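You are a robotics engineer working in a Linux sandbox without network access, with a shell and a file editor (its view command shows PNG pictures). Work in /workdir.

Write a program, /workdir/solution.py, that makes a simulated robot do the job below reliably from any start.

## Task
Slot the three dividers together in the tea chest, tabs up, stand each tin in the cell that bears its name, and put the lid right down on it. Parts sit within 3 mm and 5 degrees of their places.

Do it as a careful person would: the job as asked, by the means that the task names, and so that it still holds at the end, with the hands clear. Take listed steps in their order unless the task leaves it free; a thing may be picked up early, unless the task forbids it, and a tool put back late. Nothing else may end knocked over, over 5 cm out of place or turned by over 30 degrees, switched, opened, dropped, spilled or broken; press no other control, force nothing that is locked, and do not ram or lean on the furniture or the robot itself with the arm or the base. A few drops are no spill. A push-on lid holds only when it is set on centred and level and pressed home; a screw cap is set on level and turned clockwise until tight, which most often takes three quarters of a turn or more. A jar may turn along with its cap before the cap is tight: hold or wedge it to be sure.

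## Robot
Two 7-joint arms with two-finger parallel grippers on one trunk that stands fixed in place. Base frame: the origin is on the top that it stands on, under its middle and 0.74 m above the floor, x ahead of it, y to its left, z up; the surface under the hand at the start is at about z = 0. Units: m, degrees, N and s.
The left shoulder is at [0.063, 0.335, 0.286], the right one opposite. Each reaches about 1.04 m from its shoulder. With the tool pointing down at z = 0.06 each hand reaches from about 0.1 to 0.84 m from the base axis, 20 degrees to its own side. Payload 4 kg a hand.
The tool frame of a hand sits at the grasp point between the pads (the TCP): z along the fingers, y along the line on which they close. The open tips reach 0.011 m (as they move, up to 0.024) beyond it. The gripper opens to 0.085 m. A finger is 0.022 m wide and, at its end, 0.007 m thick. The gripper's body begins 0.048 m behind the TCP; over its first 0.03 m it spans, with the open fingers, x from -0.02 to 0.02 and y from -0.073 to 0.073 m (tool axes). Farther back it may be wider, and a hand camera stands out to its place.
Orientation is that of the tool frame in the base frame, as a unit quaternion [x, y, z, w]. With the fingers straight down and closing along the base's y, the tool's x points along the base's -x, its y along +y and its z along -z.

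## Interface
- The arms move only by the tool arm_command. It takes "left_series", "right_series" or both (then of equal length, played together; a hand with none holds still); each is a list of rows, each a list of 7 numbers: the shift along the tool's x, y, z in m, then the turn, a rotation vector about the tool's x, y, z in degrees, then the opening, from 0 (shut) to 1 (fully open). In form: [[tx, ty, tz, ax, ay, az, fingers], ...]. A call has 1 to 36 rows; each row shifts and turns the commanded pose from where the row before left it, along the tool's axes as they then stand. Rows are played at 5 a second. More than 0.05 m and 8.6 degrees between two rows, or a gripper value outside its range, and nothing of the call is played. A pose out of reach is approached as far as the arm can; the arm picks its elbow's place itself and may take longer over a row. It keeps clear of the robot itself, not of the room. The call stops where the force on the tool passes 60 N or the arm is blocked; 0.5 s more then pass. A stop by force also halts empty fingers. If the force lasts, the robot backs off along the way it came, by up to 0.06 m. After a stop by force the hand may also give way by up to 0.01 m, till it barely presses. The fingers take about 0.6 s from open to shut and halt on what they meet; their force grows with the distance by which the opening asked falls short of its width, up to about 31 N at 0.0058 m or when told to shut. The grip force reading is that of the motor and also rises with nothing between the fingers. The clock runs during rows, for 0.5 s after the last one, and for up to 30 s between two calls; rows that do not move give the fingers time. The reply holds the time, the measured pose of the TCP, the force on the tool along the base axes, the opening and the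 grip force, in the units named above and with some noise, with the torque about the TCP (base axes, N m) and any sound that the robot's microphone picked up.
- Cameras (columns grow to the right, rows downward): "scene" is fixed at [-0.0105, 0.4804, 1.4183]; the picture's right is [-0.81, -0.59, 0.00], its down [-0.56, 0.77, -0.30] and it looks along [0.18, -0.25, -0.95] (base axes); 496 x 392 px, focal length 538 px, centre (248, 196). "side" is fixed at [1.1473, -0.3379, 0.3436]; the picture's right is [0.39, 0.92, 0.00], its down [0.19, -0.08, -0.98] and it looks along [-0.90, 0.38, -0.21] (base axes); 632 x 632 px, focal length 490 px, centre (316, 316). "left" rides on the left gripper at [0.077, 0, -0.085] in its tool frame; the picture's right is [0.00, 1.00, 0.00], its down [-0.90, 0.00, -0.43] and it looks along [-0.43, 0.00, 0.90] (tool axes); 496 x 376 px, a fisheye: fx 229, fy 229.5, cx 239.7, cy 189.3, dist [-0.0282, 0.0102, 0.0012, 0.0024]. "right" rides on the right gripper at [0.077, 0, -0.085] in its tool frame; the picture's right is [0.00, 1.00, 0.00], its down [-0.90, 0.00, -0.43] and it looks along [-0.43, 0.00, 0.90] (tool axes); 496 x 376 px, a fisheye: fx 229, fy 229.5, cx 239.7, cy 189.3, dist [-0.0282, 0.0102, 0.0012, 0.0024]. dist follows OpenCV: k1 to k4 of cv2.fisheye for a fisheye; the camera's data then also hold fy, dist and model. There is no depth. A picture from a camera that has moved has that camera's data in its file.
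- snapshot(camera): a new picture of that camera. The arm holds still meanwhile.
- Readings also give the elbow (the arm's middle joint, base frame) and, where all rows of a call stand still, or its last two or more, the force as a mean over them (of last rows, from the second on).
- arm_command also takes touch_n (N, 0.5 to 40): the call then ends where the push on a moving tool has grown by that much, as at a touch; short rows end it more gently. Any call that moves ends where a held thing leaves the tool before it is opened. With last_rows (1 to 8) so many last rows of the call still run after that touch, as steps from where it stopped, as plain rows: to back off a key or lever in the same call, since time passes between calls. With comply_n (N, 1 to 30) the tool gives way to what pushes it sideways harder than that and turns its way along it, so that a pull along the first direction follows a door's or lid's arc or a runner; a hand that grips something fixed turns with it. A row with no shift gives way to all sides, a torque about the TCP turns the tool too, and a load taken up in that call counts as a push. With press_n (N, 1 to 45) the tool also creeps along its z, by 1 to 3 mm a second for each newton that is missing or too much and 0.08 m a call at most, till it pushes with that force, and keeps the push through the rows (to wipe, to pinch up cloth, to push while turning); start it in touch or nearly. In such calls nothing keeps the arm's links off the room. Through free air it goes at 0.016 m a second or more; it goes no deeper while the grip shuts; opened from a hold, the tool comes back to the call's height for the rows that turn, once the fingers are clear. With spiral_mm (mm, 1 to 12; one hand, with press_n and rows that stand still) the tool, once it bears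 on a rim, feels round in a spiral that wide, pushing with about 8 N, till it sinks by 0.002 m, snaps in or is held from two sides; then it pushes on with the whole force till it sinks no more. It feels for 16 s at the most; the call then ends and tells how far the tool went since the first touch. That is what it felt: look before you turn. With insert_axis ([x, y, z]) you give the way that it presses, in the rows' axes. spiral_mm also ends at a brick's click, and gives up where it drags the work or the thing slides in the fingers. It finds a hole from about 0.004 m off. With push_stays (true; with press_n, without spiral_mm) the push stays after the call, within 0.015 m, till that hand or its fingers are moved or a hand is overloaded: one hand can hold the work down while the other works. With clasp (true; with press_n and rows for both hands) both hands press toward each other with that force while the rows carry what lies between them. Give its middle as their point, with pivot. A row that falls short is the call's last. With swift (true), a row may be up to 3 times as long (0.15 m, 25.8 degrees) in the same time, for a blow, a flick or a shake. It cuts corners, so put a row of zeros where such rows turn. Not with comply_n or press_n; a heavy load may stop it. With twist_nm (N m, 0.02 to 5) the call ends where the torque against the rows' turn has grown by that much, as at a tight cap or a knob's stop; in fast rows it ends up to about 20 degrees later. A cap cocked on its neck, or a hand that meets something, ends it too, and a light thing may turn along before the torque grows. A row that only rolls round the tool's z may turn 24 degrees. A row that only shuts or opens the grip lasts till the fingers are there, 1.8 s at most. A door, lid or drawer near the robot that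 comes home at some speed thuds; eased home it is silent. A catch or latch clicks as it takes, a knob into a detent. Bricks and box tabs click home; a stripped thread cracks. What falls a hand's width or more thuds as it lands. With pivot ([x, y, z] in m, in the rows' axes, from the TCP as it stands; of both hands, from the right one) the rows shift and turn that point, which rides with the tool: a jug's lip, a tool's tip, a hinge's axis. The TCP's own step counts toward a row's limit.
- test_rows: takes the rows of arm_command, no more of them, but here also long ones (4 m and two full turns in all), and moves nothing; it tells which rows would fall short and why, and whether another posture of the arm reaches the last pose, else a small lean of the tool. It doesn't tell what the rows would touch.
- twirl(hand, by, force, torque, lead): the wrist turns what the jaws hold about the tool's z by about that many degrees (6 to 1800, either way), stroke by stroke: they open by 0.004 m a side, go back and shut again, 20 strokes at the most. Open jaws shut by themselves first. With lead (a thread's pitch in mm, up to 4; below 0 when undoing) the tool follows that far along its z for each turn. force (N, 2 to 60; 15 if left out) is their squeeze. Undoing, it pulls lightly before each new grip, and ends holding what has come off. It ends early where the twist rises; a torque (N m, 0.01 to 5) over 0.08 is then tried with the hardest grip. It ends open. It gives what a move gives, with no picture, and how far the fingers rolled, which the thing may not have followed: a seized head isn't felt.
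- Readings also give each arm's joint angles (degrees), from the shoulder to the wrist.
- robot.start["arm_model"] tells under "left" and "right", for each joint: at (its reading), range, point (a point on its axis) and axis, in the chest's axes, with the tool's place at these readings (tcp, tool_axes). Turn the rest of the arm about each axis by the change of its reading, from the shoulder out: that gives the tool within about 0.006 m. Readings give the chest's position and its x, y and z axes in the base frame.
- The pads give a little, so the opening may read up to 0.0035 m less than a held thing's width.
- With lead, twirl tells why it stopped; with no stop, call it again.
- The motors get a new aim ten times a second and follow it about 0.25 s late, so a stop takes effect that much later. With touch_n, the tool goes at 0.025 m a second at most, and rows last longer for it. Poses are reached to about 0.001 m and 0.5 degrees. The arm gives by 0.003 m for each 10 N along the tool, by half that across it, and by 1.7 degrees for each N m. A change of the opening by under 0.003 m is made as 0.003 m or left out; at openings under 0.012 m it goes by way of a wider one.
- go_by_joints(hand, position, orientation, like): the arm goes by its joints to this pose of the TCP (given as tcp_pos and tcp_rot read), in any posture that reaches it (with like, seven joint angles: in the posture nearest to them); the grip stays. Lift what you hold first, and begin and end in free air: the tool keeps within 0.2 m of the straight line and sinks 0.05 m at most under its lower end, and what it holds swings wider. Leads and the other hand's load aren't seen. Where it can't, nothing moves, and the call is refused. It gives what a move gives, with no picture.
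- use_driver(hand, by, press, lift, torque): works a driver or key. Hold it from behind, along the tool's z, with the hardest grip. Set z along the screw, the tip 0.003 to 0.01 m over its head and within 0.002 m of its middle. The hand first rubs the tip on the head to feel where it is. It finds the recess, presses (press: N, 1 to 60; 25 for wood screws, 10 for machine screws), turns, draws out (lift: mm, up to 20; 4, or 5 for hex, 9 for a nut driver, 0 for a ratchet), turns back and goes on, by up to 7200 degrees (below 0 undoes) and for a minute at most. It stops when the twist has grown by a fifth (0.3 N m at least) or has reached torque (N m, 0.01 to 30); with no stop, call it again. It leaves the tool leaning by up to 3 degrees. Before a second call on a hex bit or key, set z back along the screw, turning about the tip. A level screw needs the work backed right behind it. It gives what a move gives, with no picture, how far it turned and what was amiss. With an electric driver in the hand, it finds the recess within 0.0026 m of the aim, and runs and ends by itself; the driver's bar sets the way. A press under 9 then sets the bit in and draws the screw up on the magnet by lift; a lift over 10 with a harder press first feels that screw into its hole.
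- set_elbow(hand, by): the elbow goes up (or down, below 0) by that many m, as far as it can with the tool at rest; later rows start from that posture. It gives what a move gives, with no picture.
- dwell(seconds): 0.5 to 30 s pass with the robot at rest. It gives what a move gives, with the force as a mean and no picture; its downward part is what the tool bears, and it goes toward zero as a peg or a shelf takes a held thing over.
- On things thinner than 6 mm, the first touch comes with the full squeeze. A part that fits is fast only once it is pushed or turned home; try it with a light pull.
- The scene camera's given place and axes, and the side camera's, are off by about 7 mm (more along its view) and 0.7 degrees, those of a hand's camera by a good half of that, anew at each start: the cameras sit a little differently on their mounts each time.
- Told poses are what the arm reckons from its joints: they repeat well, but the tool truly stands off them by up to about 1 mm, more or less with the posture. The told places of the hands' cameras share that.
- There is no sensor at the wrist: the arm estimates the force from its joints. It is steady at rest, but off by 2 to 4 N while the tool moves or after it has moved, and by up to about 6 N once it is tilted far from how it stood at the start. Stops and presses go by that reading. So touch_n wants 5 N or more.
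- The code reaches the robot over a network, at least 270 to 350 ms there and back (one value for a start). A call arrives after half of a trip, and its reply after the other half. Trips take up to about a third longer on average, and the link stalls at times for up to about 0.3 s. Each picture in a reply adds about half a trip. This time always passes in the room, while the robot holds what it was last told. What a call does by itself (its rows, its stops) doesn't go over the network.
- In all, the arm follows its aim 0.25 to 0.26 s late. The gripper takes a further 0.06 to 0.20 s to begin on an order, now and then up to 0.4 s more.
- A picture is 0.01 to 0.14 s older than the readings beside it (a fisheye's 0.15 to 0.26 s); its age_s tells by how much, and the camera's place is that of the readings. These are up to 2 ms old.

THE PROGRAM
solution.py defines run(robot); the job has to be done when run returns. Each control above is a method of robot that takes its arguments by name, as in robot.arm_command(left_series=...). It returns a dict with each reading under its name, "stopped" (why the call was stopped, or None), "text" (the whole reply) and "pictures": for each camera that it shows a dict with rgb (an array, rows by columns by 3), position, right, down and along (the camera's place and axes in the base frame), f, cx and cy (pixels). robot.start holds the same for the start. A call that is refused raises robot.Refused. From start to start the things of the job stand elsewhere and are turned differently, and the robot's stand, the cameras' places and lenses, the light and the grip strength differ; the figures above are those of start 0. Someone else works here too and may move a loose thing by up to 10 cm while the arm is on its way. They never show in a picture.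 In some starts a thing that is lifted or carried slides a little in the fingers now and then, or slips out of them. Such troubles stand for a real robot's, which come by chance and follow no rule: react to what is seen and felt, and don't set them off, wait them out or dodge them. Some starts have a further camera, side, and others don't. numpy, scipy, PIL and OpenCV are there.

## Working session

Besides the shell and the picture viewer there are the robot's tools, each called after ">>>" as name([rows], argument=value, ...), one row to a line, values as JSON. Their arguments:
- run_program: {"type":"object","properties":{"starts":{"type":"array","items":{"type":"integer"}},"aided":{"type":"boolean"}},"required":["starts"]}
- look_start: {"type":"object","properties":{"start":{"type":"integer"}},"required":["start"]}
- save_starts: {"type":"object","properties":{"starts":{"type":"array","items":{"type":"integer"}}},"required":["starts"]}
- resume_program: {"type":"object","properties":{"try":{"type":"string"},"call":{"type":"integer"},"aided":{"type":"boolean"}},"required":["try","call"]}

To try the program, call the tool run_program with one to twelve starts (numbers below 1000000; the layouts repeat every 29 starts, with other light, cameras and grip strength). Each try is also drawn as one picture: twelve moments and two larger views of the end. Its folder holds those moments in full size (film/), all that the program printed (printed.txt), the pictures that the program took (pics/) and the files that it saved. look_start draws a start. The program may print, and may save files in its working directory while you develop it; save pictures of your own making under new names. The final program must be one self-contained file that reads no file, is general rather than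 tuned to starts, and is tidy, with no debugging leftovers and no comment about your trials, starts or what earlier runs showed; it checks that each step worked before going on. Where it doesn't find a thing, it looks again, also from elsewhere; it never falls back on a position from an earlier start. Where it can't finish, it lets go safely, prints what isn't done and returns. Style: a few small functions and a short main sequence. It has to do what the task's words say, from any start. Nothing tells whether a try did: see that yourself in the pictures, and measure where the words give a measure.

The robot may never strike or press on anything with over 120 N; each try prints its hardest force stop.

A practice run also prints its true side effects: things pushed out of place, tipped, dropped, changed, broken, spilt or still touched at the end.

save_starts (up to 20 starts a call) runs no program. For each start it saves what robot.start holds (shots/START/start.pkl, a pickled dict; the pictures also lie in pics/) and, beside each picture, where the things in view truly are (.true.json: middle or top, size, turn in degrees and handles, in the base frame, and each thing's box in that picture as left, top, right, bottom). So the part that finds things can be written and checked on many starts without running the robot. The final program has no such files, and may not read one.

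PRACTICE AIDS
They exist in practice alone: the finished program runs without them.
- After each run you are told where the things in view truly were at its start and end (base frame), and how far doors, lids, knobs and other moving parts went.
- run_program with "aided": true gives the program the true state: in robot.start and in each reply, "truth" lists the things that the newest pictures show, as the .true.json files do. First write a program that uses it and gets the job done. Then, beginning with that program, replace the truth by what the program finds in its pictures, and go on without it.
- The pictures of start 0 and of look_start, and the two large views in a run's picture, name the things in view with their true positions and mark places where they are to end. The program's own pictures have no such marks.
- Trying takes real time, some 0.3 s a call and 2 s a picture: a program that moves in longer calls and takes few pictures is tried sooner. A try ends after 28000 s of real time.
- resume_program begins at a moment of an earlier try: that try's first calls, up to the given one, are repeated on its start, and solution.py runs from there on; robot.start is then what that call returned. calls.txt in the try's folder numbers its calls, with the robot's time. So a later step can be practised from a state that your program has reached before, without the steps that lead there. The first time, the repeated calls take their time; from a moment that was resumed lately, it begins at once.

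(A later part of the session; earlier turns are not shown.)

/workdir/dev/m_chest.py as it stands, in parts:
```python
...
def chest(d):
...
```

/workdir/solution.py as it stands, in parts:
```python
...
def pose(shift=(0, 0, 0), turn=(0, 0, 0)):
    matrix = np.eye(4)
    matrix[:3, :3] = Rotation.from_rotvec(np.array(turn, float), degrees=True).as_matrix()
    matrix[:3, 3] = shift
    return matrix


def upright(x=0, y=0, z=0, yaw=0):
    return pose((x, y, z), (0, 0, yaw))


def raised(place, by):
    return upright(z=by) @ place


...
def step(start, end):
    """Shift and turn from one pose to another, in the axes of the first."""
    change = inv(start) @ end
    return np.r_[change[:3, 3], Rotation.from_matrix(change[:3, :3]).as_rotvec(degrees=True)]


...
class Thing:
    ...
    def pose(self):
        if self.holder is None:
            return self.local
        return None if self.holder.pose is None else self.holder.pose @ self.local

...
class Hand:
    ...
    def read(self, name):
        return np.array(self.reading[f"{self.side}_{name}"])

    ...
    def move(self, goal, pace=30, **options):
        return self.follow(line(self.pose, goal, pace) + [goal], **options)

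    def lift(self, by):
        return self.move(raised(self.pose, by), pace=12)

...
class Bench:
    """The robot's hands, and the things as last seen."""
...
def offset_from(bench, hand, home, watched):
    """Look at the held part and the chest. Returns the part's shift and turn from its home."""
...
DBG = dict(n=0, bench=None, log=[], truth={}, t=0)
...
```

>>> run_program(starts=[5], aided=true)

```text
start 5: the program ran to its end; ended at 269 s after 99 calls; force stops 0; side effects: none; picture: runs/006_start5/film.png
truly, at the start (base frame, m): tea chest middle [0.308, -0.011, 0.027], turned 86.0 degrees; mint tin middle [0.348, 0.27, 0.031], turned 119.0 degrees; assam tin middle [0.475, 0.244, 0.031], turned -17.0 degrees; earl grey tin middle [0.157, 0.098, 0.031], turned -81.0 degrees; lemon tin middle [0.485, 0.039, 0.031], turned -44.0 degrees; rooibos tin middle [0.366, 0.184, 0.031], turned 89.0 degrees; breakfast tin middle [0.468, 0.457, 0.031], turned -100.0 degrees; twin tab divider middle [0.312, -0.227, 0.035], turned 171.0 degrees; long divider middle [0.319, -0.182, 0.035], turned 171.0 degrees; middle tab divider middle [0.305, -0.271, 0.035], turned 171.0 degrees; tea chest lid middle [0.38, -0.387, 0.028], turned 0.0 degrees; divider stand middle [0.312, -0.227, 0.011], turned 81.0 degrees
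truly, at the end (base frame, m): tea chest middle [0.308, -0.011, 0.027], turned 86.0 degrees; mint tin middle [0.348, 0.27, 0.031], turned 119.0 degrees; assam tin middle [0.475, 0.244, 0.031], turned -17.0 degrees; earl grey tin middle [0.157, 0.098, 0.031], turned -81.0 degrees; lemon tin middle [0.485, 0.039, 0.031], turned -44.0 degrees; rooibos tin middle [0.366, 0.184, 0.031], turned 89.0 degrees; breakfast tin middle [0.468, 0.457, 0.031], turned -100.0 degrees; twin tab divider middle [0.304, -0.068, 0.039], turned 176.0 degrees; long divider middle [0.308, -0.011, 0.039], turned 86.0 degrees; middle tab divider middle [0.305, -0.271, 0.035], turned 171.0 degrees; tea chest lid middle [0.38, -0.387, 0.028], turned 0.0 degrees; divider stand middle [0.312, -0.227, 0.011], turned 81.0 degrees
tilt 0 (0.7s)
    measure_load long divider 0.87 in hand [ 0.77 -0.04  0.43  0.14 -0.11  0.34] true [308. -10.] z57 yaw 86.0 tilt 0 (0.3s)
    offset_from [ 0.2  -0.11 47.37 -0.15  0.04 -0.11] (1.5s)
#90 t253 L arm 9 [306.6 -28.   95.2] F [0.9, -0.7, 1.2] w4.7 q [ 40  35 -22 106  18  43  22] {'touch_n': 6} 
#91 snap left
    measure chest 0.97 [308.42 -10.21  -0.06  -0.3    0.02  86.33] true [308. -11.] z0 yaw 86.0 tilt 0 (0.6s)
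#92 snap right
    measure chest 0.88 [308.81 -13.15  -0.61   0.     0.35  86.04] true [308. -11.] z0 yaw 86.0 tilt 0 (0.7s)
    measure_load long divider 0.94 in hand [ 0.59 -0.13  0.83 -0.29  0.11  0.37] true [308. -11.] z41 yaw 86.0 tilt 0 (0.2s)
    offset_from [ 0.17 -0.7  31.31 -0.23 -0.12 -0.08] (1.6s)
#93 t259 L arm 13 [307.2 -28.5  67.5] F [0.8, -1.8, 1.9] w4.7 q [ 41  38 -20 107  19  39  22] {'touch_n': 6} 
#94 t262 L arm 8 [307.1 -28.3  64.7] F [0.8, -0.7, 2.2] w4.7 q [ 41  38 -20 107  19  39  21] {'touch_n': 6} !! stopped in row 8 (left hand): the force on the tool changed by as much as was asked; the commanded pose now lies on the row's line, as far along as the tool got
#95 snap left
    measure chest 0.97 [308.29 -10.08  -0.03   0.19   0.33  86.3 ] true [308. -11.] z0 yaw 86.0 tilt 0 (0.5s)
#96 snap right
    measure chest 0.87 [308.81 -13.19  -0.92   0.08   0.08  85.96] true [308. -11.] z0 yaw 86.0 tilt 0 (0.6s)
    measure_load long divider 0.96 in hand [-5.3   0.01  0.65 -0.15  0.19  0.26] true [308. -11.] z10 yaw 86.0 tilt 0 (0.2s)
    offset_from [-5.96 -0.49  0.36 -0.11 -0.06 -0.1 ] (1.3s)
    set_in done (14.3s)
#97 t266 L arm 2 [307.1 -28.3  64.6] F [1.1, -1.0, 1.3] w14.1 q [ 41  38 -20 107  19  38  21]  
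#98 t268 L arm 8 [307.3 -28.  119.5] F [0.2, -1.1, 0.9] w14.1 q [ 39  32 -23 104  16  47  24]  
#99 snap left
    measure chest 0.96 [308.54 -10.44  -0.39  -0.08   0.09  86.36] true [308. -11.] z0 yaw 86.0 tilt 0 (0.7s)
    is_home long divider False [-5.31 -0.41  0.45 -0.04 -0.08 -0.11] (0.0s)
   TROUBLE in install the long divider is not in its place
Traceback (most recent call last):
  File "solution.py", line 974, in run
    try: _run(_Robot(robot))
         ~~~~^^^^^^^^^^^^^^^
  File "solution.py", line 911, in run
    install(bench, part)
    ~~~~~~~^^^^^^^^^^^^^
  File "solution.py", line 947, in g
    try: r = f(*a, **k)
             ~^^^^^^^^^
  File "solution.py", line 896, in install
    raise Trouble(f"the {part.name} is not in its place")
<run_path>.Trouble: the long divider is not in its place
```

```bash
cd /workdir; ls runs runs/006_start5; cut -c1-210 runs/006_start5/printed.txt | head -175
```

```text
runs:
002_start1
004_start0
005_start13
006_start5

runs/006_start5:
calls.txt
film
film.png
log.pkl
pics
printed.txt
solution.py
#1 t8 L go_ 0 [399.9 499.4 269.6] F [0.0, -0.5, 1.5] w85.1 q [-25  12   3 100  -1  68   3]  
#2 t16 R go_ 0 [ 399.5 -500.2  270.1] F [-0.8, -2.5, -0.5] w85.1 q [-24  12   3 100  -1  68   3]  
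#3 t20 L arm 14 [431.4 130.4 269.1] F [0.2, -0.3, 1.3] w85.1 q [ 13  19 -20  92   7  70 -16]  
#4 snap left
#5 t24 L arm 14 [401.6 499.9 270.7] F [-0.3, 0.9, 1.5] w85.1 q [-25  12   2 100   0  68   2]  
#6 snap left
#7 t29 R arm 14 [ 431.3 -129.7  269.7] F [0.1, -1.6, -0.3] w85.1 q [ 13  19 -20  92   7  71 -15]  
#8 snap right
#9 t33 R arm 14 [ 398.5 -499.5  269.3] F [-2.3, -0.4, -1.2] w85.1 q [-25  12   2 100  -1  68   3]  
#10 snap right
#11 snap scene
    find chest None [320.04  -1.17   0.04   0.29  -0.23  86.11] true [308. -11.] z0 yaw 86.0 tilt 0 (11.2s)
#12 t51 L arm 24 [319.3  -1.7 130.9] F [0.2, 1.4, 0.4] w85.1 q [ 25  34 -40 105  28  51  53]  
#13 snap left
#14 t56 L arm 14 [288.7  -1.7 161.3] F [1.4, -0.1, 1.5] w85.1 q [ 40  24 -21 107  11  50 -14]  
#15 snap left
#16 t60 L arm 14 [370.   -2.3 130.8] F [0.5, -1.1, 2.4] w85.1 q [ 48  31   2 100  -1  49 -74]  
#17 snap left
#18 t63 L arm 6 [288.9  -1.4 131. ] F [0.4, -0.5, 1.4] w85.1 q [ 56  26   1 110  -1  44 -83]  
#19 snap left
    measure chest 0.98 [310.21 -14.18   4.56  -0.32  -0.06  86.5 ] true [308. -11.] z0 yaw 86.0 tilt 0 (0.8s)
#20 t71 L arm 18 [399.9 498.8 272.8] F [-0.6, -0.1, 0.0] w85.1 q [-13  12  17 100  -4  68   6]  
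    calibrate left [-1.4   0.9   6.02 -0.13 -0.01  0.21] [308.79 -10.28   0.     0.     0.    86.33] true [308. -11.] z0 yaw 86.0 tilt 0 (3.3s)
#21 t76 R arm 24 [310.5  -8.6 130.1] F [0.4, -1.3, 0.3] w85.1 q [ 24  33 -40 108  28  50  53]  
#22 snap right
#23 t81 R arm 17 [277.3  -8.5 160.8] F [-2.8, -1.4, -0.9] w85.1 q [ 40  23 -22 110  11  49 -14]  
#24 snap right
#25 t86 R arm 14 [358.1  -9.1 130.3] F [-2.7, -1.7, -0.7] w85.1 q [ 48  29   1 103  -1  47 -74]  
#26 snap right
#27 t89 R arm 9 [278.2  -8.9 130.9] F [0.1, -1.2, -1.4] w85.1 q [ 56  24   1 113   0  43 -83]  
#28 snap right
    measure chest 0.94 [309.82 -11.3   -1.47  -0.     0.15  86.24] true [308. -11.] z0 yaw 86.0 tilt 0 (0.8s)
#29 t97 R arm 18 [ 398.4 -498.9  269.8] F [-2.2, -2.4, -0.9] w85.1 q [-13  12  17 100  -4  68   6]  
    calibrate right [ 0.19  2.46 -0.48  0.1   0.    0.17] [309.11 -12.86   0.     0.     0.    86.06] true [308. -11.] z0 yaw 86.0 tilt 0 (3.4s)
    find lid None [ 380.24 -387.91   -0.97   -0.76   -0.05    0.3 ] true [ 380. -387.] z0 yaw 0.0 tilt 0 (2.3s)
    find stand None [ 324.42 -217.75    0.25   -0.03   -0.03  171.02] true [ 312. -227.] z0 yaw 81.0 tilt 0 (4.3s)
    find lemon tin None [487.22  39.22  -0.26  -0.    -0.02 136.02] true [485.  39.] z0 yaw -44.0 tilt 0 (1.4s)
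    find rooibos tin None [758.54 363.29   0.08  -0.02   0.    88.98] true [366. 184.] z0 yaw 89.0 tilt 0 (1.4s)
    find breakfast tin None [50.57 18.47 -0.    0.    0.01 -3.66] true [468. 457.] z0 yaw -100.0 tilt 0 (1.4s)
    find mint tin None [348.89 270.04  -0.34   0.11  -0.02 118.64] true [348. 270.] z0 yaw 119.0 tilt 0 (1.8s)
    find assam tin None [475.23 244.46  -0.81  -0.1    0.05 162.92] true [475. 244.] z0 yaw -17.0 tilt 0 (2.0s)
    find earl grey tin None [173.09 108.17  -0.09  -0.06  -0.08  98.71] true [157.  98.] z0 yaw -81.0 tilt 0 (1.9s)
    choose_grip twin tab divider left [ 624.62  -62.14   60.26 -126.84   -0.02   -0.02    0.  ] -> [ 486.06  -55.83   64.   -128.11   -0.     -0.      0.  ] (0.0s)
#30 t121 L arm 35 [ 349.8 -222.6  116.6] F [-0.6, -1.0, 1.2] w20.7 q [ 48  57 -35  59  30  72 110]  
#31 snap left
    measure stand 0.76 [ 312.88 -226.43   -0.17    0.21    0.11  171.26] true [ 312. -227.] z0 yaw 81.0 tilt 0 (0.5s)
#32 t124 L arm 4 [ 339.2 -230.8   95.4] F [-0.9, -0.9, 1.3] w20.7 q [ 49  59 -35  59  31  71 109]  
#33 t128 L arm 12 [ 338.3 -231.1   60.6] F [-1.5, -1.1, 0.4] w20.7 q [ 50  61 -34  61  32  67 108] {'touch_n': 8} 
#34 t129 L arm 2 [ 338.4 -231.2   61. ] F [-1.7, -1.3, 0.4] w4.7 q [ 50  61 -34  61  32  67 108]  
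#35 t132 L arm 7 [ 338.8 -231.   105.2] F [-0.1, -0.7, 0.8] w4.7 q [ 50  58 -35  58  30  72 109]  
    pick_up done (0.7s)
#36 t136 L arm 18 [332.9 -72.8 136.3] F [-0.5, -0.3, 1.8] w4.7 q [ 33  40 -37  92  27  58 105]  
#37 t140 R arm 12 [ 249.3 -222.6  196.3] F [0.3, -0.9, 0.6] w85.1 q [ -7   2   6 139 -34  56  34]  
#38 snap left
    measure chest 0.95 [308.2  -10.23   0.05   0.12   0.13  86.33] true [308. -11.] z0 yaw 86.0 tilt 0 (0.6s)
#39 snap right
    measure chest 0.92 [308.45 -11.98  -0.3    0.07  -0.01  86.03] true [308. -11.] z0 yaw 86.0 tilt 0 (0.4s)
    measure_load twin tab divider 0.93 in hand [ 0.66 -0.04  0.16  0.03  0.29  0.17] true [306. -71.] z82 yaw 176.0 tilt 0 (0.2s)
    offset_from [-2.25  2.5  71.73 -0.27  0.41 -0.41] (1.3s)
#40 t144 L arm 4 [331.  -69.3 136.4] F [0.6, -2.5, 1.3] w4.7 q [ 32  39 -38  93  27  57 105]  
#41 t146 L arm 10 [330.2 -69.5 111.6] F [-0.5, -1.0, 2.1] w4.7 q [ 33  41 -36  94  29  54 104] {'touch_n': 6} 
#42 snap left
    measure chest 0.94 [308.45 -10.43   0.12   0.13   0.    86.32] true [308. -11.] z0 yaw 86.0 tilt 0 (0.7s)
#43 snap right
    measure chest 0.93 [308.32 -11.9   -0.27   0.14   0.05  86.1 ] true [308. -11.] z0 yaw 86.0 tilt 0 (0.6s)
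    measure_load twin tab divider 0.92 in hand [ 0.7  -0.1   0.15 -0.09  0.42  0.2 ] true [304. -68.] z57 yaw 176.0 tilt 0 (0.3s)
    offset_from [ 0.26  0.15 46.88  0.59  0.25  0.11] (1.7s)
#44 t152 L arm 9 [330.4 -69.6  95.4] F [-1.2, 0.0, 0.4] w4.7 q [ 34  43 -36  95  30  52 103] {'touch_n': 6} 
#45 snap left
    measure chest 0.95 [308.33 -10.2    0.22   0.19  -0.01  86.32] true [308. -11.] z0 yaw 86.0 tilt 0 (0.6s)
#46 snap right
    measure chest 0.92 [308.31 -11.85  -0.26   0.14   0.03  86.1 ] true [308. -11.] z0 yaw 86.0 tilt 0 (0.5s)
    measure_load twin tab divider 0.90 in hand [ 1.16 -0.13 -0.26 -0.19  0.06  0.23] true [304. -68.] z40 yaw 176.0 tilt 1 (0.3s)
    offset_from [ 0.17  0.04 30.59  0.28 -0.3   0.14] (1.5s)
#47 t158 L arm 13 [330.6 -69.8  68.3] F [-0.8, -1.4, 1.1] w4.7 q [ 35  46 -34  96  32  50 101] {'touch_n': 6} 
#48 t161 L arm 8 [330.6 -70.   64.9] F [-0.3, 0.5, 3.6] w4.7 q [ 35  46 -34  96  32  49 101] {'touch_n': 6} 
#49 snap left
    measure chest 0.98 [308.59 -10.21   0.09   0.12   0.    86.35] true [308. -11.] z0 yaw 86.0 tilt 0 (0.6s)
#50 snap right
    measure chest 0.90 [308.32 -11.98  -0.41   0.12   0.1   86.11] true [308. -11.] z0 yaw 86.0 tilt 0 (0.5s)
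    measure_load twin tab divider 0.95 in hand [ 2.36 -0.16  0.23 -0.13  0.28  0.32] true [304. -68.] z10 yaw 176.0 tilt 1 (0.2s)
    offset_from [-1.43 -0.31  0.03 -0.48  0.07  0.21] (1.5s)
    set_in done (6.2s)
#51 t165 L arm 2 [330.9 -70.1  63.7] F [0.4, 0.4, 1.5] w14.1 q [ 35  46 -34  96  32  49 101]  
#52 t167 L arm 8 [330.5 -70.  119. ] F [-0.5, -2.4, 1.3] w14.1 q [ 34  41 -36  93  28  56 105]  
#53 snap left
    measure chest 0.94 [308.1  -10.04   0.19   0.15   0.26  86.32] true [308. -11.] z0 yaw 86.0 tilt 0 (0.8s)
    is_home twin tab divider True [-0.7  -0.44 -0.08 -0.34  0.07  0.25] (0.0s)
#54 t177 L arm 34 [400.1 499.5 271.1] F [0.5, -0.6, 2.6] w85.1 q [-14  12  16 100  -4  68   6]  
#55 t180 R arm 12 [ 399.1 -499.4  269.5] F [0.6, -2.9, 1.7] w85.1 q [-14  12  16 100  -4  68   6]  
    install done (7.8s)
    choose_grip long divider left [584.16 -61.66  59.73  52.92  -0.09  -0.13   0.  ] -> [434.7  -55.11  64.21 -38.56  -0.26   0.08  -0.  ] (0.0s)
#56 t187 L arm 31 [ 335.4 -185.1  115.9] F [-0.5, -1.5, 1.4] w20.7 q [ 61  47  -1  71   0  62 -53]  
#57 snap left
    measure stand 0.69 [ 312.78 -226.35    0.12   -0.12    0.02  171.09] true [ 312. -227.] z0 yaw 81.0 tilt 0 (0.5s)
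#58 t190 L arm 4 [ 336.3 -185.3   95.6] F [-1.4, 0.0, 1.3] w20.7 q [ 61  48  -1  73   1  59 -53]  
#59 t193 L arm 12 [ 336.5 -185.2   60.4] F [-1.1, -0.4, 0.2] w20.7 q [ 61  51   0  74   1  55 -53] {'touch_n': 8} 
#60 t195 L arm 2 [ 336.6 -185.2   60.6] F [-0.8, -0.2, 0.4] w4.7 q [ 61  51   0  74   1  55 -53]  
#61 t197 L arm 7 [ 336.4 -185.6  105.4] F [0.3, -0.6, 0.7] w4.7 q [ 62  48   0  72   1  60 -53]  
    pick_up done (0.7s)
#62 t203 L arm 25 [307.1 -27.1 136.5] F [0.8, -0.7, 0.2] w4.7 q [ 39  31 -23 103  16  49  24]  
#63 t209 R arm 26 [466.   24.7 196.8] F [-1.2, -2.9, -1.7] w85.1 q [  36   52   16   53  -31  100 -117]  
#64 snap left
    measure chest 0.98 [308.64 -10.36  -0.19  -0.23   0.24  86.31] true [308. -11.] z0 yaw 86.0 tilt 0 (0.7s)
#65 snap right
    measure chest 0.90 [308.79 -13.17  -0.62   0.02   0.41  86.07] true [308. -11.] z0 yaw 86.0 tilt 0 (0.7s)
    measure_load long divider 0.80 in hand [0.41 0.06 0.77 0.21 0.09 0.23] true [308.  -9.] z82 yaw 86.0 tilt 0 (0.3s)
    offset_from [ 0.98 -0.36 72.37  0.06 -0.2   0.3 ] (1.7s)
#66 t214 L arm 4 [306.6 -28.5 136.2] F [0.2, -0.3, -0.1] w4.7 q [ 39  31 -24 103  16  49  24]  
#67 t217 L arm 10 [306.3 -29.3 111.6] F [-1.1, 0.7, 1.6] w4.7 q [ 40  33 -22 104  17  45  23] {'touch_n': 6} 
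#68 snap left
    measure chest 0.96 [308.46 -10.29  -0.15  -0.19   0.19  86.32] true [308. -11.] z0 yaw 86.0 tilt 0 (0.7s)
#69 snap right
    measure chest 0.89 [308.82 -13.18  -0.6   -0.01   0.37  86.06] true [308. -11.] z0 yaw 86.0 tilt 0 (0.7s)
    measure_load long divider 0.87 in hand [ 0.61 -0.09  0.62  0.05 -0.11  0.37] true [308. -12.] z57 yaw 86.0 tilt 0 (0.3s)
    offset_from [-1.16  0.04 47.02 -0.07  0.06 -0.09] (1.8s)
#70 t221 L arm 4 [306.8 -27.7 111.1] F [0.4, -2.5, 1.2] w4.7 q [ 40  33 -22 105  17  45  23]  
#71 t223 L arm 4 [306.8 -27.7 111. ] F [0.4, -2.3, 1.3] w4.7 q [ 40  33 -22 105  17  45  23] {'touch_n': 6} 
#72 snap left
    measure chest 0.97 [308.58 -10.29  -0.07  -0.25   0.13  86.32] true [308. -11.] z0 yaw 86.0 tilt 0 (0.6s)
#73 snap right
    measure chest 0.90 [308.84 -13.2   -0.6   -0.02   0.36  86.08] true [308. -11.] z0 yaw 86.0 tilt 0 (0.6s)
    measure_load long divider 0.87 in hand [ 0.73 -0.08  0.73  0.06 -0.1   0.35] true [308. -10.] z57 yaw 86.0 tilt 0 (0.2s)
    offset_from [ 0.28 -0.47 47.04 -0.    0.06 -0.1 ] (1.6s)
#74 t227 L arm 4 [305.9 -28.2 111.1] F [1.1, -1.9, 1.1] w4.7 q [ 40  33 -22 105  17  45  23]  
#75 t229 L arm 4 [306.  -28.2 111.1] F [1.0, -1.7, 1.0] w4.7 q [ 40  33 -22 105  17  45  23] {'touch_n': 6} 
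#76 snap left
    measure chest 0.98 [308.44 -10.18  -0.1   -0.21   0.18  86.34] true [308. -11.] z0 yaw 86.0 tilt 0 (0.6s)
#77 snap right
    measure chest 0.90 [308.81 -13.17  -0.61  -0.04   0.38  86.08] true [308. -11.] z0 yaw 86.0 tilt 0 (0.5s)
    measure_load long divider 0.87 in hand [ 0.77 -0.11  0.56  0.08 -0.11  0.38] true [307. -11.] z56 yaw 86.0 tilt 0 (0.2s)
    offset_from [-0.15  0.5  46.81 -0.03  0.06 -0.08] (1.3s)
#78 t233 L arm 4 [307.  -27.8 111. ] F [1.7, -0.5, 1.7] w4.7 q [ 40  33 -22 105  17  45  23]  
#79 t235 L arm 4 [307.  -27.7 111. ] F [1.8, -0.4, 1.7] w4.7 q [ 40  33 -22 105  17  45  23] {'touch_n': 6} 
#80 snap left
    measure chest 0.97 [308.61 -10.23  -0.03  -0.28   0.1   86.34] true [308. -11.] z0 yaw 86.0 tilt 0 (0.6s)
#81 snap right
    measure chest 0.89 [308.82 -13.18  -0.62  -0.03   0.36  86.07] true [308. -11.] z0 yaw 86.0 tilt 0 (0.7s)
    measure_load long divider 0.87 in hand [ 0.71 -0.09  0.75  0.03 -0.1   0.35] true [308. -10.] z56 yaw 86.0 tilt 0 (0.3s)
    offset_from [ 0.21 -0.49 46.84 -0.    0.05 -0.1 ] (1.6s)
#82 t239 L arm 4 [306.  -29.4 110.8] F [1.1, -0.3, 2.1] w4.7 q [ 40  33 -22 105  17  45  23]  
#83 t241 L arm 4 [306.1 -29.4 110.8] F [1.3, -0.3, 2.3] w4.7 q [ 40  33 -22 105  17  45  23] {'touch_n': 6} 
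#84 snap left
    measure chest 0.97 [308.49 -10.23  -0.06  -0.19   0.28  86.33] true [308. -11.] z0 yaw 86.0 tilt 0 (0.6s)
#85 snap right
    measure chest 0.89 [308.82 -13.14  -0.61  -0.01   0.35  86.06] true [308. -11.] z0 yaw 86.0 tilt 0 (0.7s)
    measure_load long divider 0.86 in hand [ 0.62 -0.04  0.51  0.12 -0.13  0.32] true [307. -12.] z56 yaw 86.0 tilt 0 (0.2s)
    offset_from [-1.33  0.37 46.62 -0.05  0.02  0.36] (1.6s)
#86 t245 L arm 4 [306.5 -27.8 111.8] F [0.5, -0.3, 1.0] w4.7 q [ 40  33 -22 105  17  45  23]  
#87 t247 L arm 4 [306.5 -27.8 111.8] F [0.4, -0.3, 0.9] w4.7 q [ 40  33 -22 105  17  45  23] {'touch_n': 6} 
#88 snap left
    measure chest 0.97 [308.52 -10.19  -0.09  -0.09   0.31  86.31] true [308. -11.] z0 yaw 86.0 tilt 0 (0.4s)
#89 snap right
    measure chest 0.89 [308.82 -13.17  -0.6   -0.     0.36  86.06] true [308. -11.] z0 yaw 86.0 tilt 0 (0.7s)
    measure_load long divider 0.87 in hand [ 0.77 -0.04  0.43  0.14 -0.11  0.34] true [308. -10.] z57 yaw 86.0 tilt 0 (0.3s)
    offset_from [ 0.2  -0.11 47.37 -0.15  0.04 -0.11] (1.5s)
#90 t253 L arm 9 [306.6 -28.   95.2] F [0.9, -0.7, 1.2] w4.7 q [ 40  35 -22 106  18  43  22] {'touch_n': 6} 
#91 snap left
    measure chest 0.97 [308.42 -10.21  -0.06  -0.3    0.02  86.33] true [308. -11.] z0 yaw 86.0 tilt 0 (0.6s)
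#92 snap right
    measure chest 0.88 [308.81 -13.15  -0.61   0.     0.35  86.04] true [308. -11.] z0 yaw 86.0 tilt 0 (0.7s)
    measure_load long divider 0.94 in hand [ 0.59 -0.13  0.83 -0.29  0.11  0.37] true [308. -11.] z41 yaw 86.0 tilt 0 (0.2s)
    offset_from [ 0.17 -0.7  31.31 -0.23 -0.12 -0.08] (1.6s)
#93 t259 L arm 13 [307.2 -28.5  67.5] F [0.8, -1.8, 1.9] w4.7 q [ 41  38 -20 107  19  39  22] {'touch_n': 6} 
#94 t262 L arm 8 [307.1 -28.3  64.7] F [0.8, -0.7, 2.2] w4.7 q [ 41  38 -20 107  19  39  21] {'touch_n': 6} !! stopped in row 8 (left hand): the force on the tool changed by as much as was asked; the commanded 
#95 snap left
    measure chest 0.97 [308.29 -10.08  -0.03   0.19   0.33  86.3 ] true [308. -11.] z0 yaw 86.0 tilt 0 (0.5s)
#96 snap right
    measure chest 0.87 [308.81 -13.19  -0.92   0.08   0.08  85.96] true [308. -11.] z0 yaw 86.0 tilt 0 (0.6s)
    measure_load long divider 0.96 in hand [-5.3   0.01  0.65 -0.15  0.19  0.26] true [308. -11.] z10 yaw 86.0 tilt 0 (0.2s)
    offset_from [-5.96 -0.49  0.36 -0.11 -0.06 -0.1 ] (1.3s)
    set_in done (14.3s)
#97 t266 L arm 2 [307.1 -28.3  64.6] F [1.1, -1.0, 1.3] w14.1 q [ 41  38 -20 107  19  38  21]  
#98 t268 L arm 8 [307.3 -28.  119.5] F [0.2, -1.1, 0.9] w14.1 q [ 39  32 -23 104  16  47  24]  
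#99 snap left
```

View /workdir/runs/006_start5/film.png

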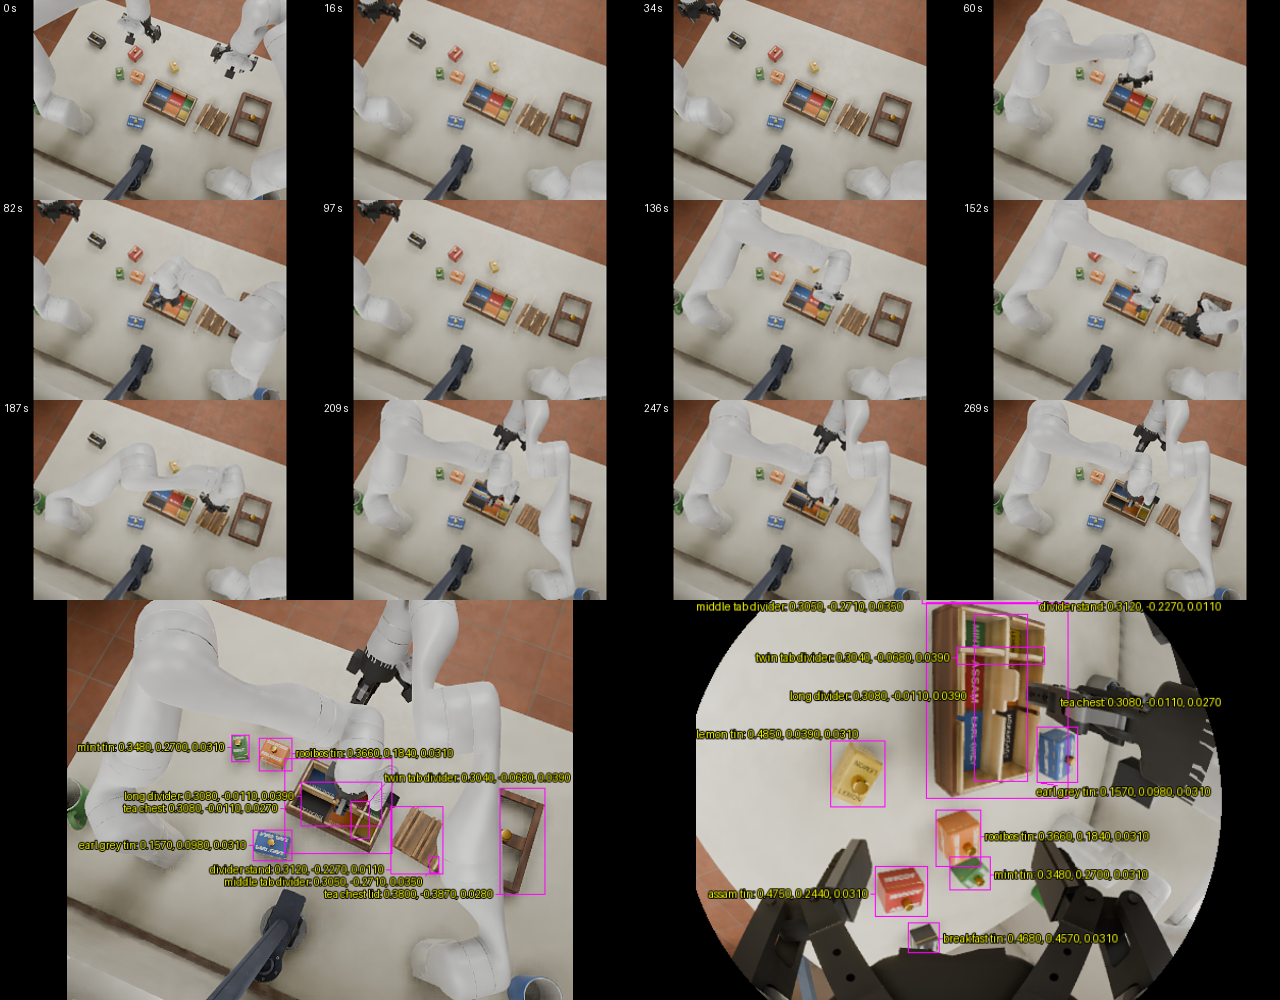

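```bash
cd /workdir; ls -la --time-style=full-iso runs/006_start5 | head; sed -n '38,48p' runs/006_start5/calls.txt | cut -c1-200
cat > dev/x_steps.py <<'EOF'

def run(robot):
    rb=robot
    def call(rows,**kw):
        r=rb.arm_command(left_series=[[*map(float,np.array(x)/(1e3,1e3,1e3,1,1,1)),0.] for x in rows],**kw)
        return 1e3*np.array(r['left_tcp_pos']),r
    Z=[0]*6
    R=Rotation.from_quat(robot.start['left_tcp_rot']).as_matrix()
    p0,_=call([[0,0,-6,0,0,0],Z,Z]); aim=np.zeros(3)
    def go(d,hold=1,n=1,tag=''):
        nonlocal aim
        aim=aim+d
        p,r=call([[*(np.array(d)/n),0,0,0]]*n+[Z]*hold)
        print(tag,'step',np.array(d,float),'hold',hold,'aim',aim,'at',R.T@(p-p0),'err',R.T@(p-p0)-aim,'F',r['left_contact_force'],r['stopped'] or '')
    for i in range(5): go([0,0,0],tag='still')
    for ax in (0,1):
        for s in (.2,.2,.2,.2,.2,-.2,-.2,-.2,-.2,-.2,.5,-.5,.5,-.5,1,-1):
            go(np.eye(3)[ax]*s)
        go([0,0,0],hold=10,tag='still')
    for i in range(2):
        go([0,0,-10],n=5,tag='up')
        for j in range(5): go([0,0,2],n=2,tag='down')
    for i in range(2):
        go([0,0,-10],n=5,tag='up'); go([0,0,10],n=5,tag='down'); go([0,0,0],hold=10,tag='still')
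EOF
(cat src/[a-y]_*.py; echo 'np.set_printoptions(precision=2,suppress=True,linewidth=200)'; cat dev/x_steps.py) > solution.py
```

```text
total 13100
drwxr-xr-x 4 agent agent     4096 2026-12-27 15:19:18.196827214 +0000 .
drwxr-xr-x 6 agent agent     4096 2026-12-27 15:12:36.848845239 +0000 ..
-rw-r--r-- 1 agent agent     2111 1970-01-01 00:00:00.000000000 +0000 calls.txt
drwxr-xr-x 2 agent agent     4096 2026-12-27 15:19:18.184827215 +0000 film
-rw-r--r-- 1 agent agent  1307613 1970-01-01 00:00:00.000000000 +0000 film.png
-rw-r--r-- 1 agent agent 12015198 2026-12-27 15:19:00.472828010 +0000 log.pkl
drwxr-xr-x 2 agent agent     4096 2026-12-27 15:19:00.451561565 +0000 pics
-rw-r--r-- 1 agent agent    14800 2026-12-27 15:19:01.264827975 +0000 printed.txt
-rw-r--r-- 1 agent agent    48277 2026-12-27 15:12:36.855723211 +0000 solution.py
38 139.9 s snapshot
39 141.1 s snapshot
40 143.6 s arm_command
41 146.5 s arm_command
42 146.9 s snapshot
43 148.3 s snapshot
44 152.2 s arm_command
45 152.6 s snapshot
46 153.8 s snapshot
47 158.3 s arm_command
48 160.8 s arm_command
```

>>> resume_program(try="006_start5", call=41, aided=true)

```text
start 5: the program ran to its end; ended at 236 s after 58 calls; force stops 0; side effects: tc under is still touched; picture: runs/007_start5/film.png
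truly, at the start (base frame, m): tea chest middle [0.308, -0.011, 0.027], turned 86.0 degrees; mint tin middle [0.348, 0.27, 0.031], turned 119.0 degrees; assam tin middle [0.475, 0.244, 0.031], turned -17.0 degrees; earl grey tin middle [0.157, 0.098, 0.031], turned -81.0 degrees; lemon tin middle [0.485, 0.039, 0.031], turned -44.0 degrees; rooibos tin middle [0.366, 0.184, 0.031], turned 89.0 degrees; breakfast tin middle [0.468, 0.457, 0.031], turned -100.0 degrees; twin tab divider middle [0.312, -0.227, 0.035], turned 171.0 degrees; long divider middle [0.319, -0.182, 0.035], turned 171.0 degrees; middle tab divider middle [0.305, -0.271, 0.035], turned 171.0 degrees; tea chest lid middle [0.38, -0.387, 0.028], turned 0.0 degrees; divider stand middle [0.312, -0.227, 0.011], turned 81.0 degrees
truly, at the end (base frame, m): tea chest middle [0.308, -0.011, 0.027], turned 86.0 degrees; mint tin middle [0.348, 0.27, 0.031], turned 119.0 degrees; assam tin middle [0.475, 0.244, 0.031], turned -17.0 degrees; earl grey tin middle [0.157, 0.098, 0.031], turned -81.0 degrees; lemon tin middle [0.485, 0.039, 0.031], turned -44.0 degrees; rooibos tin middle [0.366, 0.184, 0.031], turned 89.0 degrees; breakfast tin middle [0.468, 0.457, 0.031], turned -100.0 degrees; twin tab divider middle [0.304, -0.068, 0.092], turned 176.0 degrees; long divider middle [0.319, -0.182, 0.035], turned 171.0 degrees; middle tab divider middle [0.305, -0.271, 0.035], turned 171.0 degrees; tea chest lid middle [0.38, -0.387, 0.028], turned 0.0 degrees; divider stand middle [0.312, -0.227, 0.011], turned 81.0 degrees; mug middle [0.06, -0.55, 0.048], turned -140.0 degrees
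0.5, -1.5, 0.8] 
 step [-0.  -0.5 -0. ] hold 1 aim [0. 0. 0.] at [-0.17  0.41  0.3 ] err [-0.17  0.41  0.3 ] F [-0.8, -1.6, 0.7] 
 step [0. 1. 0.] hold 1 aim [0. 1. 0.] at [0.2  1.49 0.19] err [0.2  0.49 0.19] F [-0.2, -2.3, 1.1] 
 step [-0. -1. -0.] hold 1 aim [0. 0. 0.] at [0.02 0.3  0.4 ] err [0.02 0.3  0.4 ] F [0.1, -1.9, 1.0] 
still step [0. 0. 0.] hold 10 aim [0. 0. 0.] at [0.02 0.3  0.3 ] err [0.02 0.3  0.3 ] F [0.1, -2.2, 0.9] 
up step [  0.   0. -10.] hold 1 aim [  0.   0. -10.] at [ 0.2   0.53 -9.8 ] err [0.2  0.53 0.2 ] F [1.0, -1.7, 1.1] 
down step [0. 0. 2.] hold 1 aim [ 0.  0. -8.] at [ 0.27  0.33 -8.3 ] err [ 0.27  0.33 -0.3 ] F [1.2, -1.2, 0.8] 
down step [0. 0. 2.] hold 1 aim [ 0.  0. -6.] at [-0.05  0.17 -6.1 ] err [-0.05  0.17 -0.1 ] F [0.7, -1.0, 1.2] 
down step [0. 0. 2.] hold 1 aim [ 0.  0. -4.] at [-0.26  0.29 -4.1 ] err [-0.26  0.29 -0.1 ] F [1.4, -0.1, 0.9] 
down step [0. 0. 2.] hold 1 aim [ 0.  0. -2.] at [-0.18  0.2  -1.8 ] err [-0.18  0.2   0.2 ] F [1.2, -0.9, 1.8] 
down step [0. 0. 2.] hold 1 aim [0. 0. 0.] at [-0.29  0.22  0.2 ] err [-0.29  0.22  0.2 ] F [2.1, -1.1, 2.0] 
up step [  0.   0. -10.] hold 1 aim [  0.   0. -10.] at [-0.13  0.15 -9.5 ] err [-0.13  0.15  0.5 ] F [-1.3, -0.7, -0.7] 
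down step [0. 0. 2.] hold 1 aim [ 0.  0. -8.] at [ 0.08  0.45 -7.8 ] err [0.08 0.45 0.2 ] F [-0.9, 0.4, 0.5] 
down step [0. 0. 2.] hold 1 aim [ 0.  0. -6.] at [-0.03  0.47 -5.9 ] err [-0.03  0.47  0.1 ] F [-1.2, 0.3, 1.0] 
down step [0. 0. 2.] hold 1 aim [ 0.  0. -4.] at [-0.14  0.49 -3.8 ] err [-0.14  0.49  0.2 ] F [0.1, 0.0, 0.4] 
down step [0. 0. 2.] hold 1 aim [ 0.  0. -2.] at [-0.07  0.3  -1.7 ] err [-0.07  0.3   0.3 ] F [0.5, -0.8, 0.7] 
down step [0. 0. 2.] hold 1 aim [0. 0. 0.] at [-0.07  0.4  -0.4 ] err [-0.07  0.4  -0.4 ] F [1.7, -3.2, 0.8] 
up step [  0.   0. -10.] hold 1 aim [  0.   0. -10.] at [ -0.12   0.35 -10.  ] err [-0.12  0.35 -0.  ] F [-0.3, -1.2, -0.6] 
down step [ 0.  0. 10.] hold 1 aim [0. 0. 0.] at [-0.08  0.2  -0.3 ] err [-0.08  0.2  -0.3 ] F [-0.2, -0.2, 0.2] 
still step [0. 0. 0.] hold 10 aim [0. 0. 0.] at [-0.08  0.2  -0.3 ] err [-0.08  0.2  -0.3 ] F [-0.1, 0.0, 0.2] 
up step [  0.   0. -10.] hold 1 aim [  0.   0. -10.] at [  0.08   0.34 -10.  ] err [ 0.08  0.34 -0.  ] F [0.1, -0.1, 1.6] 
down step [ 0.  0. 10.] hold 1 aim [0. 0. 0.] at [-0.19  0.21 -0.  ] err [-0.19  0.21 -0.  ] F [-0.8, -0.4, 3.3] 
still step [0. 0. 0.] hold 10 aim [0. 0. 0.] at [-0.28  0.22 -0.2 ] err [-0.28  0.22 -0.2 ] F [-0.9, -0.4, 3.3]
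```

```bash
cd /workdir; head -42 runs/007_start5/printed.txt
```

```text
still step [0. 0. 0.] hold 1 aim [0. 0. 0.] at [-0.   0.   0.1] err [-0.   0.   0.1] F [0.3, 0.9, 1.1] 
still step [0. 0. 0.] hold 1 aim [0. 0. 0.] at [ 0.1  -0.01  0.1 ] err [ 0.1  -0.01  0.1 ] F [0.4, 0.7, 0.8] 
still step [0. 0. 0.] hold 1 aim [0. 0. 0.] at [ 0.1  -0.01  0.1 ] err [ 0.1  -0.01  0.1 ] F [0.2, 0.9, 1.0] 
still step [0. 0. 0.] hold 1 aim [0. 0. 0.] at [0.01 0.1  0.1 ] err [0.01 0.1  0.1 ] F [0.3, 0.8, 1.0] 
still step [0. 0. 0.] hold 1 aim [0. 0. 0.] at [0.01 0.1  0.1 ] err [0.01 0.1  0.1 ] F [0.5, 0.9, 0.9] 
 step [0.2 0.  0. ] hold 1 aim [0.2 0.  0. ] at [0.01 0.1  0.1 ] err [-0.19  0.1   0.1 ] F [0.2, 0.8, 0.9] 
 step [0.2 0.  0. ] hold 1 aim [0.4 0.  0. ] at [0.01 0.1  0.1 ] err [-0.39  0.1   0.1 ] F [0.2, 0.8, 1.0] 
 step [0.2 0.  0. ] hold 1 aim [0.6 0.  0. ] at [0.01 0.1  0.1 ] err [-0.59  0.1   0.1 ] F [0.1, 0.9, 1.0] 
 step [0.2 0.  0. ] hold 1 aim [0.8 0.  0. ] at [0.01 0.1  0.1 ] err [-0.79  0.1   0.1 ] F [0.4, 0.7, 0.9] 
 step [0.2 0.  0. ] hold 1 aim [1. 0. 0.] at [ 1.34  0.51 -0.1 ] err [ 0.34  0.51 -0.1 ] F [-0.6, 0.2, 1.7] 
 step [-0.2 -0.  -0. ] hold 1 aim [0.8 0.  0. ] at [1.44 0.61 0.1 ] err [0.64 0.61 0.1 ] F [-0.7, 0.5, 1.8] 
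 step [-0.2 -0.  -0. ] hold 1 aim [0.6 0.  0. ] at [1.44 0.61 0.  ] err [0.84 0.61 0.  ] F [-0.7, 0.3, 1.9] 
 step [-0.2 -0.  -0. ] hold 1 aim [0.4 0.  0. ] at [0.82 0.25 0.3 ] err [0.42 0.25 0.3 ] F [-0.4, -1.8, 2.5] 
 step [-0.2 -0.  -0. ] hold 1 aim [0.2 0.  0. ] at [0.72 0.26 0.3 ] err [0.52 0.26 0.3 ] F [-0.3, -1.7, 2.3] 
 step [-0.2 -0.  -0. ] hold 1 aim [0. 0. 0.] at [0.72 0.26 0.3 ] err [0.72 0.26 0.3 ] F [-0.2, -1.7, 2.3] 
 step [0.5 0.  0. ] hold 1 aim [0.5 0.  0. ] at [0.72 0.26 0.3 ] err [0.22 0.26 0.3 ] F [-0.2, -1.7, 2.3] 
 step [-0.5 -0.  -0. ] hold 1 aim [0. 0. 0.] at [0.72 0.26 0.3 ] err [0.72 0.26 0.3 ] F [-0.3, -1.8, 2.3] 
 step [0.5 0.  0. ] hold 1 aim [0.5 0.  0. ] at [0.72 0.26 0.3 ] err [0.22 0.26 0.3 ] F [-0.2, -1.6, 2.2] 
 step [-0.5 -0.  -0. ] hold 1 aim [0. 0. 0.] at [0.72 0.26 0.3 ] err [0.72 0.26 0.3 ] F [-0.2, -1.7, 2.5] 
 step [1. 0. 0.] hold 1 aim [1. 0. 0.] at [0.72 0.26 0.3 ] err [-0.28  0.26  0.3 ] F [-0.3, -1.7, 2.4] 
 step [-1. -0. -0.] hold 1 aim [0. 0. 0.] at [0.72 0.26 0.3 ] err [0.72 0.26 0.3 ] F [-0.3, -1.7, 2.3] 
still step [0. 0. 0.] hold 10 aim [0. 0. 0.] at [0.72 0.26 0.3 ] err [0.72 0.26 0.3 ] F [-0.3, -1.9, 2.4] 
 step [0.  0.2 0. ] hold 1 aim [0.  0.2 0. ] at [-0.17  0.41  0.1 ] err [-0.17  0.21  0.1 ] F [-0.7, -1.7, 2.0] 
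 step [0.  0.2 0. ] hold 1 aim [0.  0.4 0. ] at [-0.17  0.41 -0.  ] err [-0.17  0.01 -0.  ] F [-0.5, -1.7, 2.1] 
 step [0.  0.2 0. ] hold 1 aim [0.  0.6 0. ] at [-0.17  0.41 -0.  ] err [-0.17 -0.19 -0.  ] F [-0.6, -1.6, 2.1] 
 step [0.  0.2 0. ] hold 1 aim [0.  0.8 0. ] at [0.2  1.49 0.19] err [0.2  0.69 0.19] F [-0.9, -1.4, 1.8] 
 step [0.  0.2 0. ] hold 1 aim [0. 1. 0.] at [0.3  1.49 0.29] err [0.3  0.49 0.29] F [-1.1, -1.4, 2.1] 
 step [-0.  -0.2 -0. ] hold 1 aim [0.  0.8 0. ] at [0.3  1.49 0.29] err [0.3  0.69 0.29] F [-0.9, -1.5, 2.0] 
 step [-0.  -0.2 -0. ] hold 1 aim [0.  0.6 0. ] at [0.3  1.49 0.29] err [0.3  0.89 0.29] F [-1.0, -1.6, 1.8] 
 step [-0.  -0.2 -0. ] hold 1 aim [0.  0.4 0. ] at [-0.08  0.41  0.4 ] err [-0.08  0.01  0.4 ] F [-0.8, -1.7, 1.0] 
 step [-0.  -0.2 -0. ] hold 1 aim [0.  0.2 0. ] at [-0.17  0.41  0.3 ] err [-0.17  0.21  0.3 ] F [-0.7, -1.5, 0.5] 
 step [-0.  -0.2 -0. ] hold 1 aim [0. 0. 0.] at [-0.17  0.41  0.3 ] err [-0.17  0.41  0.3 ] F [-0.8, -1.3, 0.7] 
 step [0.  0.5 0. ] hold 1 aim [0.  0.5 0. ] at [-0.17  0.51  0.3 ] err [-0.17  0.01  0.3 ] F [-0.6, -1.5, 0.9] 
 step [-0.  -0.5 -0. ] hold 1 aim [0. 0. 0.] at [-0.17  0.51  0.3 ] err [-0.17  0.51  0.3 ] F [-0.8, -1.5, 0.8] 
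 step [0.  0.5 0. ] hold 1 aim [0.  0.5 0. ] at [-0.17  0.51  0.3 ] err [-0.17  0.01  0.3 ] F [-0.5, -1.5, 0.8] 
 step [-0.  -0.5 -0. ] hold 1 aim [0. 0. 0.] at [-0.17  0.41  0.3 ] err [-0.17  0.41  0.3 ] F [-0.8, -1.6, 0.7] 
 step [0. 1. 0.] hold 1 aim [0. 1. 0.] at [0.2  1.49 0.19] err [0.2  0.49 0.19] F [-0.2, -2.3, 1.1] 
 step [-0. -1. -0.] hold 1 aim [0. 0. 0.] at [0.02 0.3  0.4 ] err [0.02 0.3  0.4 ] F [0.1, -1.9, 1.0] 
still step [0. 0. 0.] hold 10 aim [0. 0. 0.] at [0.02 0.3  0.3 ] err [0.02 0.3  0.3 ] F [0.1, -2.2, 0.9] 
up step [  0.   0. -10.] hold 1 aim [  0.   0. -10.] at [ 0.2   0.53 -9.8 ] err [0.2  0.53 0.2 ] F [1.0, -1.7, 1.1] 
down step [0. 0. 2.] hold 1 aim [ 0.  0. -8.] at [ 0.27  0.33 -8.3 ] err [ 0.27  0.33 -0.3 ] F [1.2, -1.2, 0.8] 
down step [0. 0. 2.] hold 1 aim [ 0.  0. -6.] at [-0.05  0.17 -6.1 ] err [-0.05  0.17 -0.1 ] F [0.7, -1.0, 1.2] 
```

```bash
cd /workdir; cat > dev/resume.py <<'EOF'
"""resume.py RUN N EXPERIMENT.py : practice build that restores the bench as it was just before snapshot N"""
import sys,pickle,base64,glob
def load(run):
    f=open(glob.glob(f'/workdir/runs/{run}*/log.pkl')[0],'rb'); L={}
    while True:
        try: e=pickle.load(f); L[e['n']]=e
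        except EOFError: return L
if __name__=='__main__':
    e=load(sys.argv[1])[int(sys.argv[2])]
    st=dict(things=e['things'],hands=e['hands'],model=pickle.load(open('/workdir/shots/0/start.pkl','rb'))['arm_model'],n=e['n']-1)
    src=''.join(open(f).read() for f in sorted(glob.glob('/workdir/src/[a-z]_*.py')))
    src+=f'''
import base64
_ST=pickle.loads(base64.b64decode({base64.b64encode(pickle.dumps(st))!r}))
def _restore(robot):
    robot.start=dict(_ST['hands']['left'][4],**robot.start); robot.start['arm_model']=_ST['model']; DBG['n']=_ST['n']
    b=Bench(robot); by={{t.name:t for t in (b.chest,b.stand,*b.parts)}}; by.update({{h.side:h for h in b.hands}})
    for n,(h,l) in _ST['things'].items(): by[n].holder=by.get(h); by[n].local=l
    for h in b.hands:
        h.pose,h.mount,w,load,h.reading=_ST['hands'][h.side]; h.load=by.get(load); h.opening=0 if load else min(85,w); h.calibrated=True
        if load: DBG['grip']=inv(h.load.local)
    return b,by
def _run(robot):
    experiment(*_restore(robot))
'''+open(sys.argv[3]).read()
    open('/workdir/solution.py','w').write(src); print('resume at call',e['n']-1)
EOF
cat > dev/x_tol.py <<'EOF'
def experiment(bench, by):
    hand=by['left']; part=hand.load
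    home=min((part.home@upright(yaw=f) for f in part.flips),key=lambda h:norm(step(bench.chest.pose@h,part.pose)[3:]))
    def over(h,x=0,y=0): return bench.chest.pose@home@pose((x,y,h))@inv(part.local)
    offset_from(bench,hand,home,True)
    for x,y in ((0.8,0),(-0.8,0),(1.5,0),(0,1.5),(-2,0),(0,-2.2)):
        print('=========== trial',x,y)
        hand.move(over(47,x,y),pace=3)
        offset_from(bench,hand,home,True)
        hand.move(raised(hand.pose,-15),pace=2,touch_n=6)
        offset_from(bench,hand,home,True)
        hand.lift(20)
EOF
python dev/resume.py 006 42 dev/x_tol.py
```

```text
resume at call 41
```

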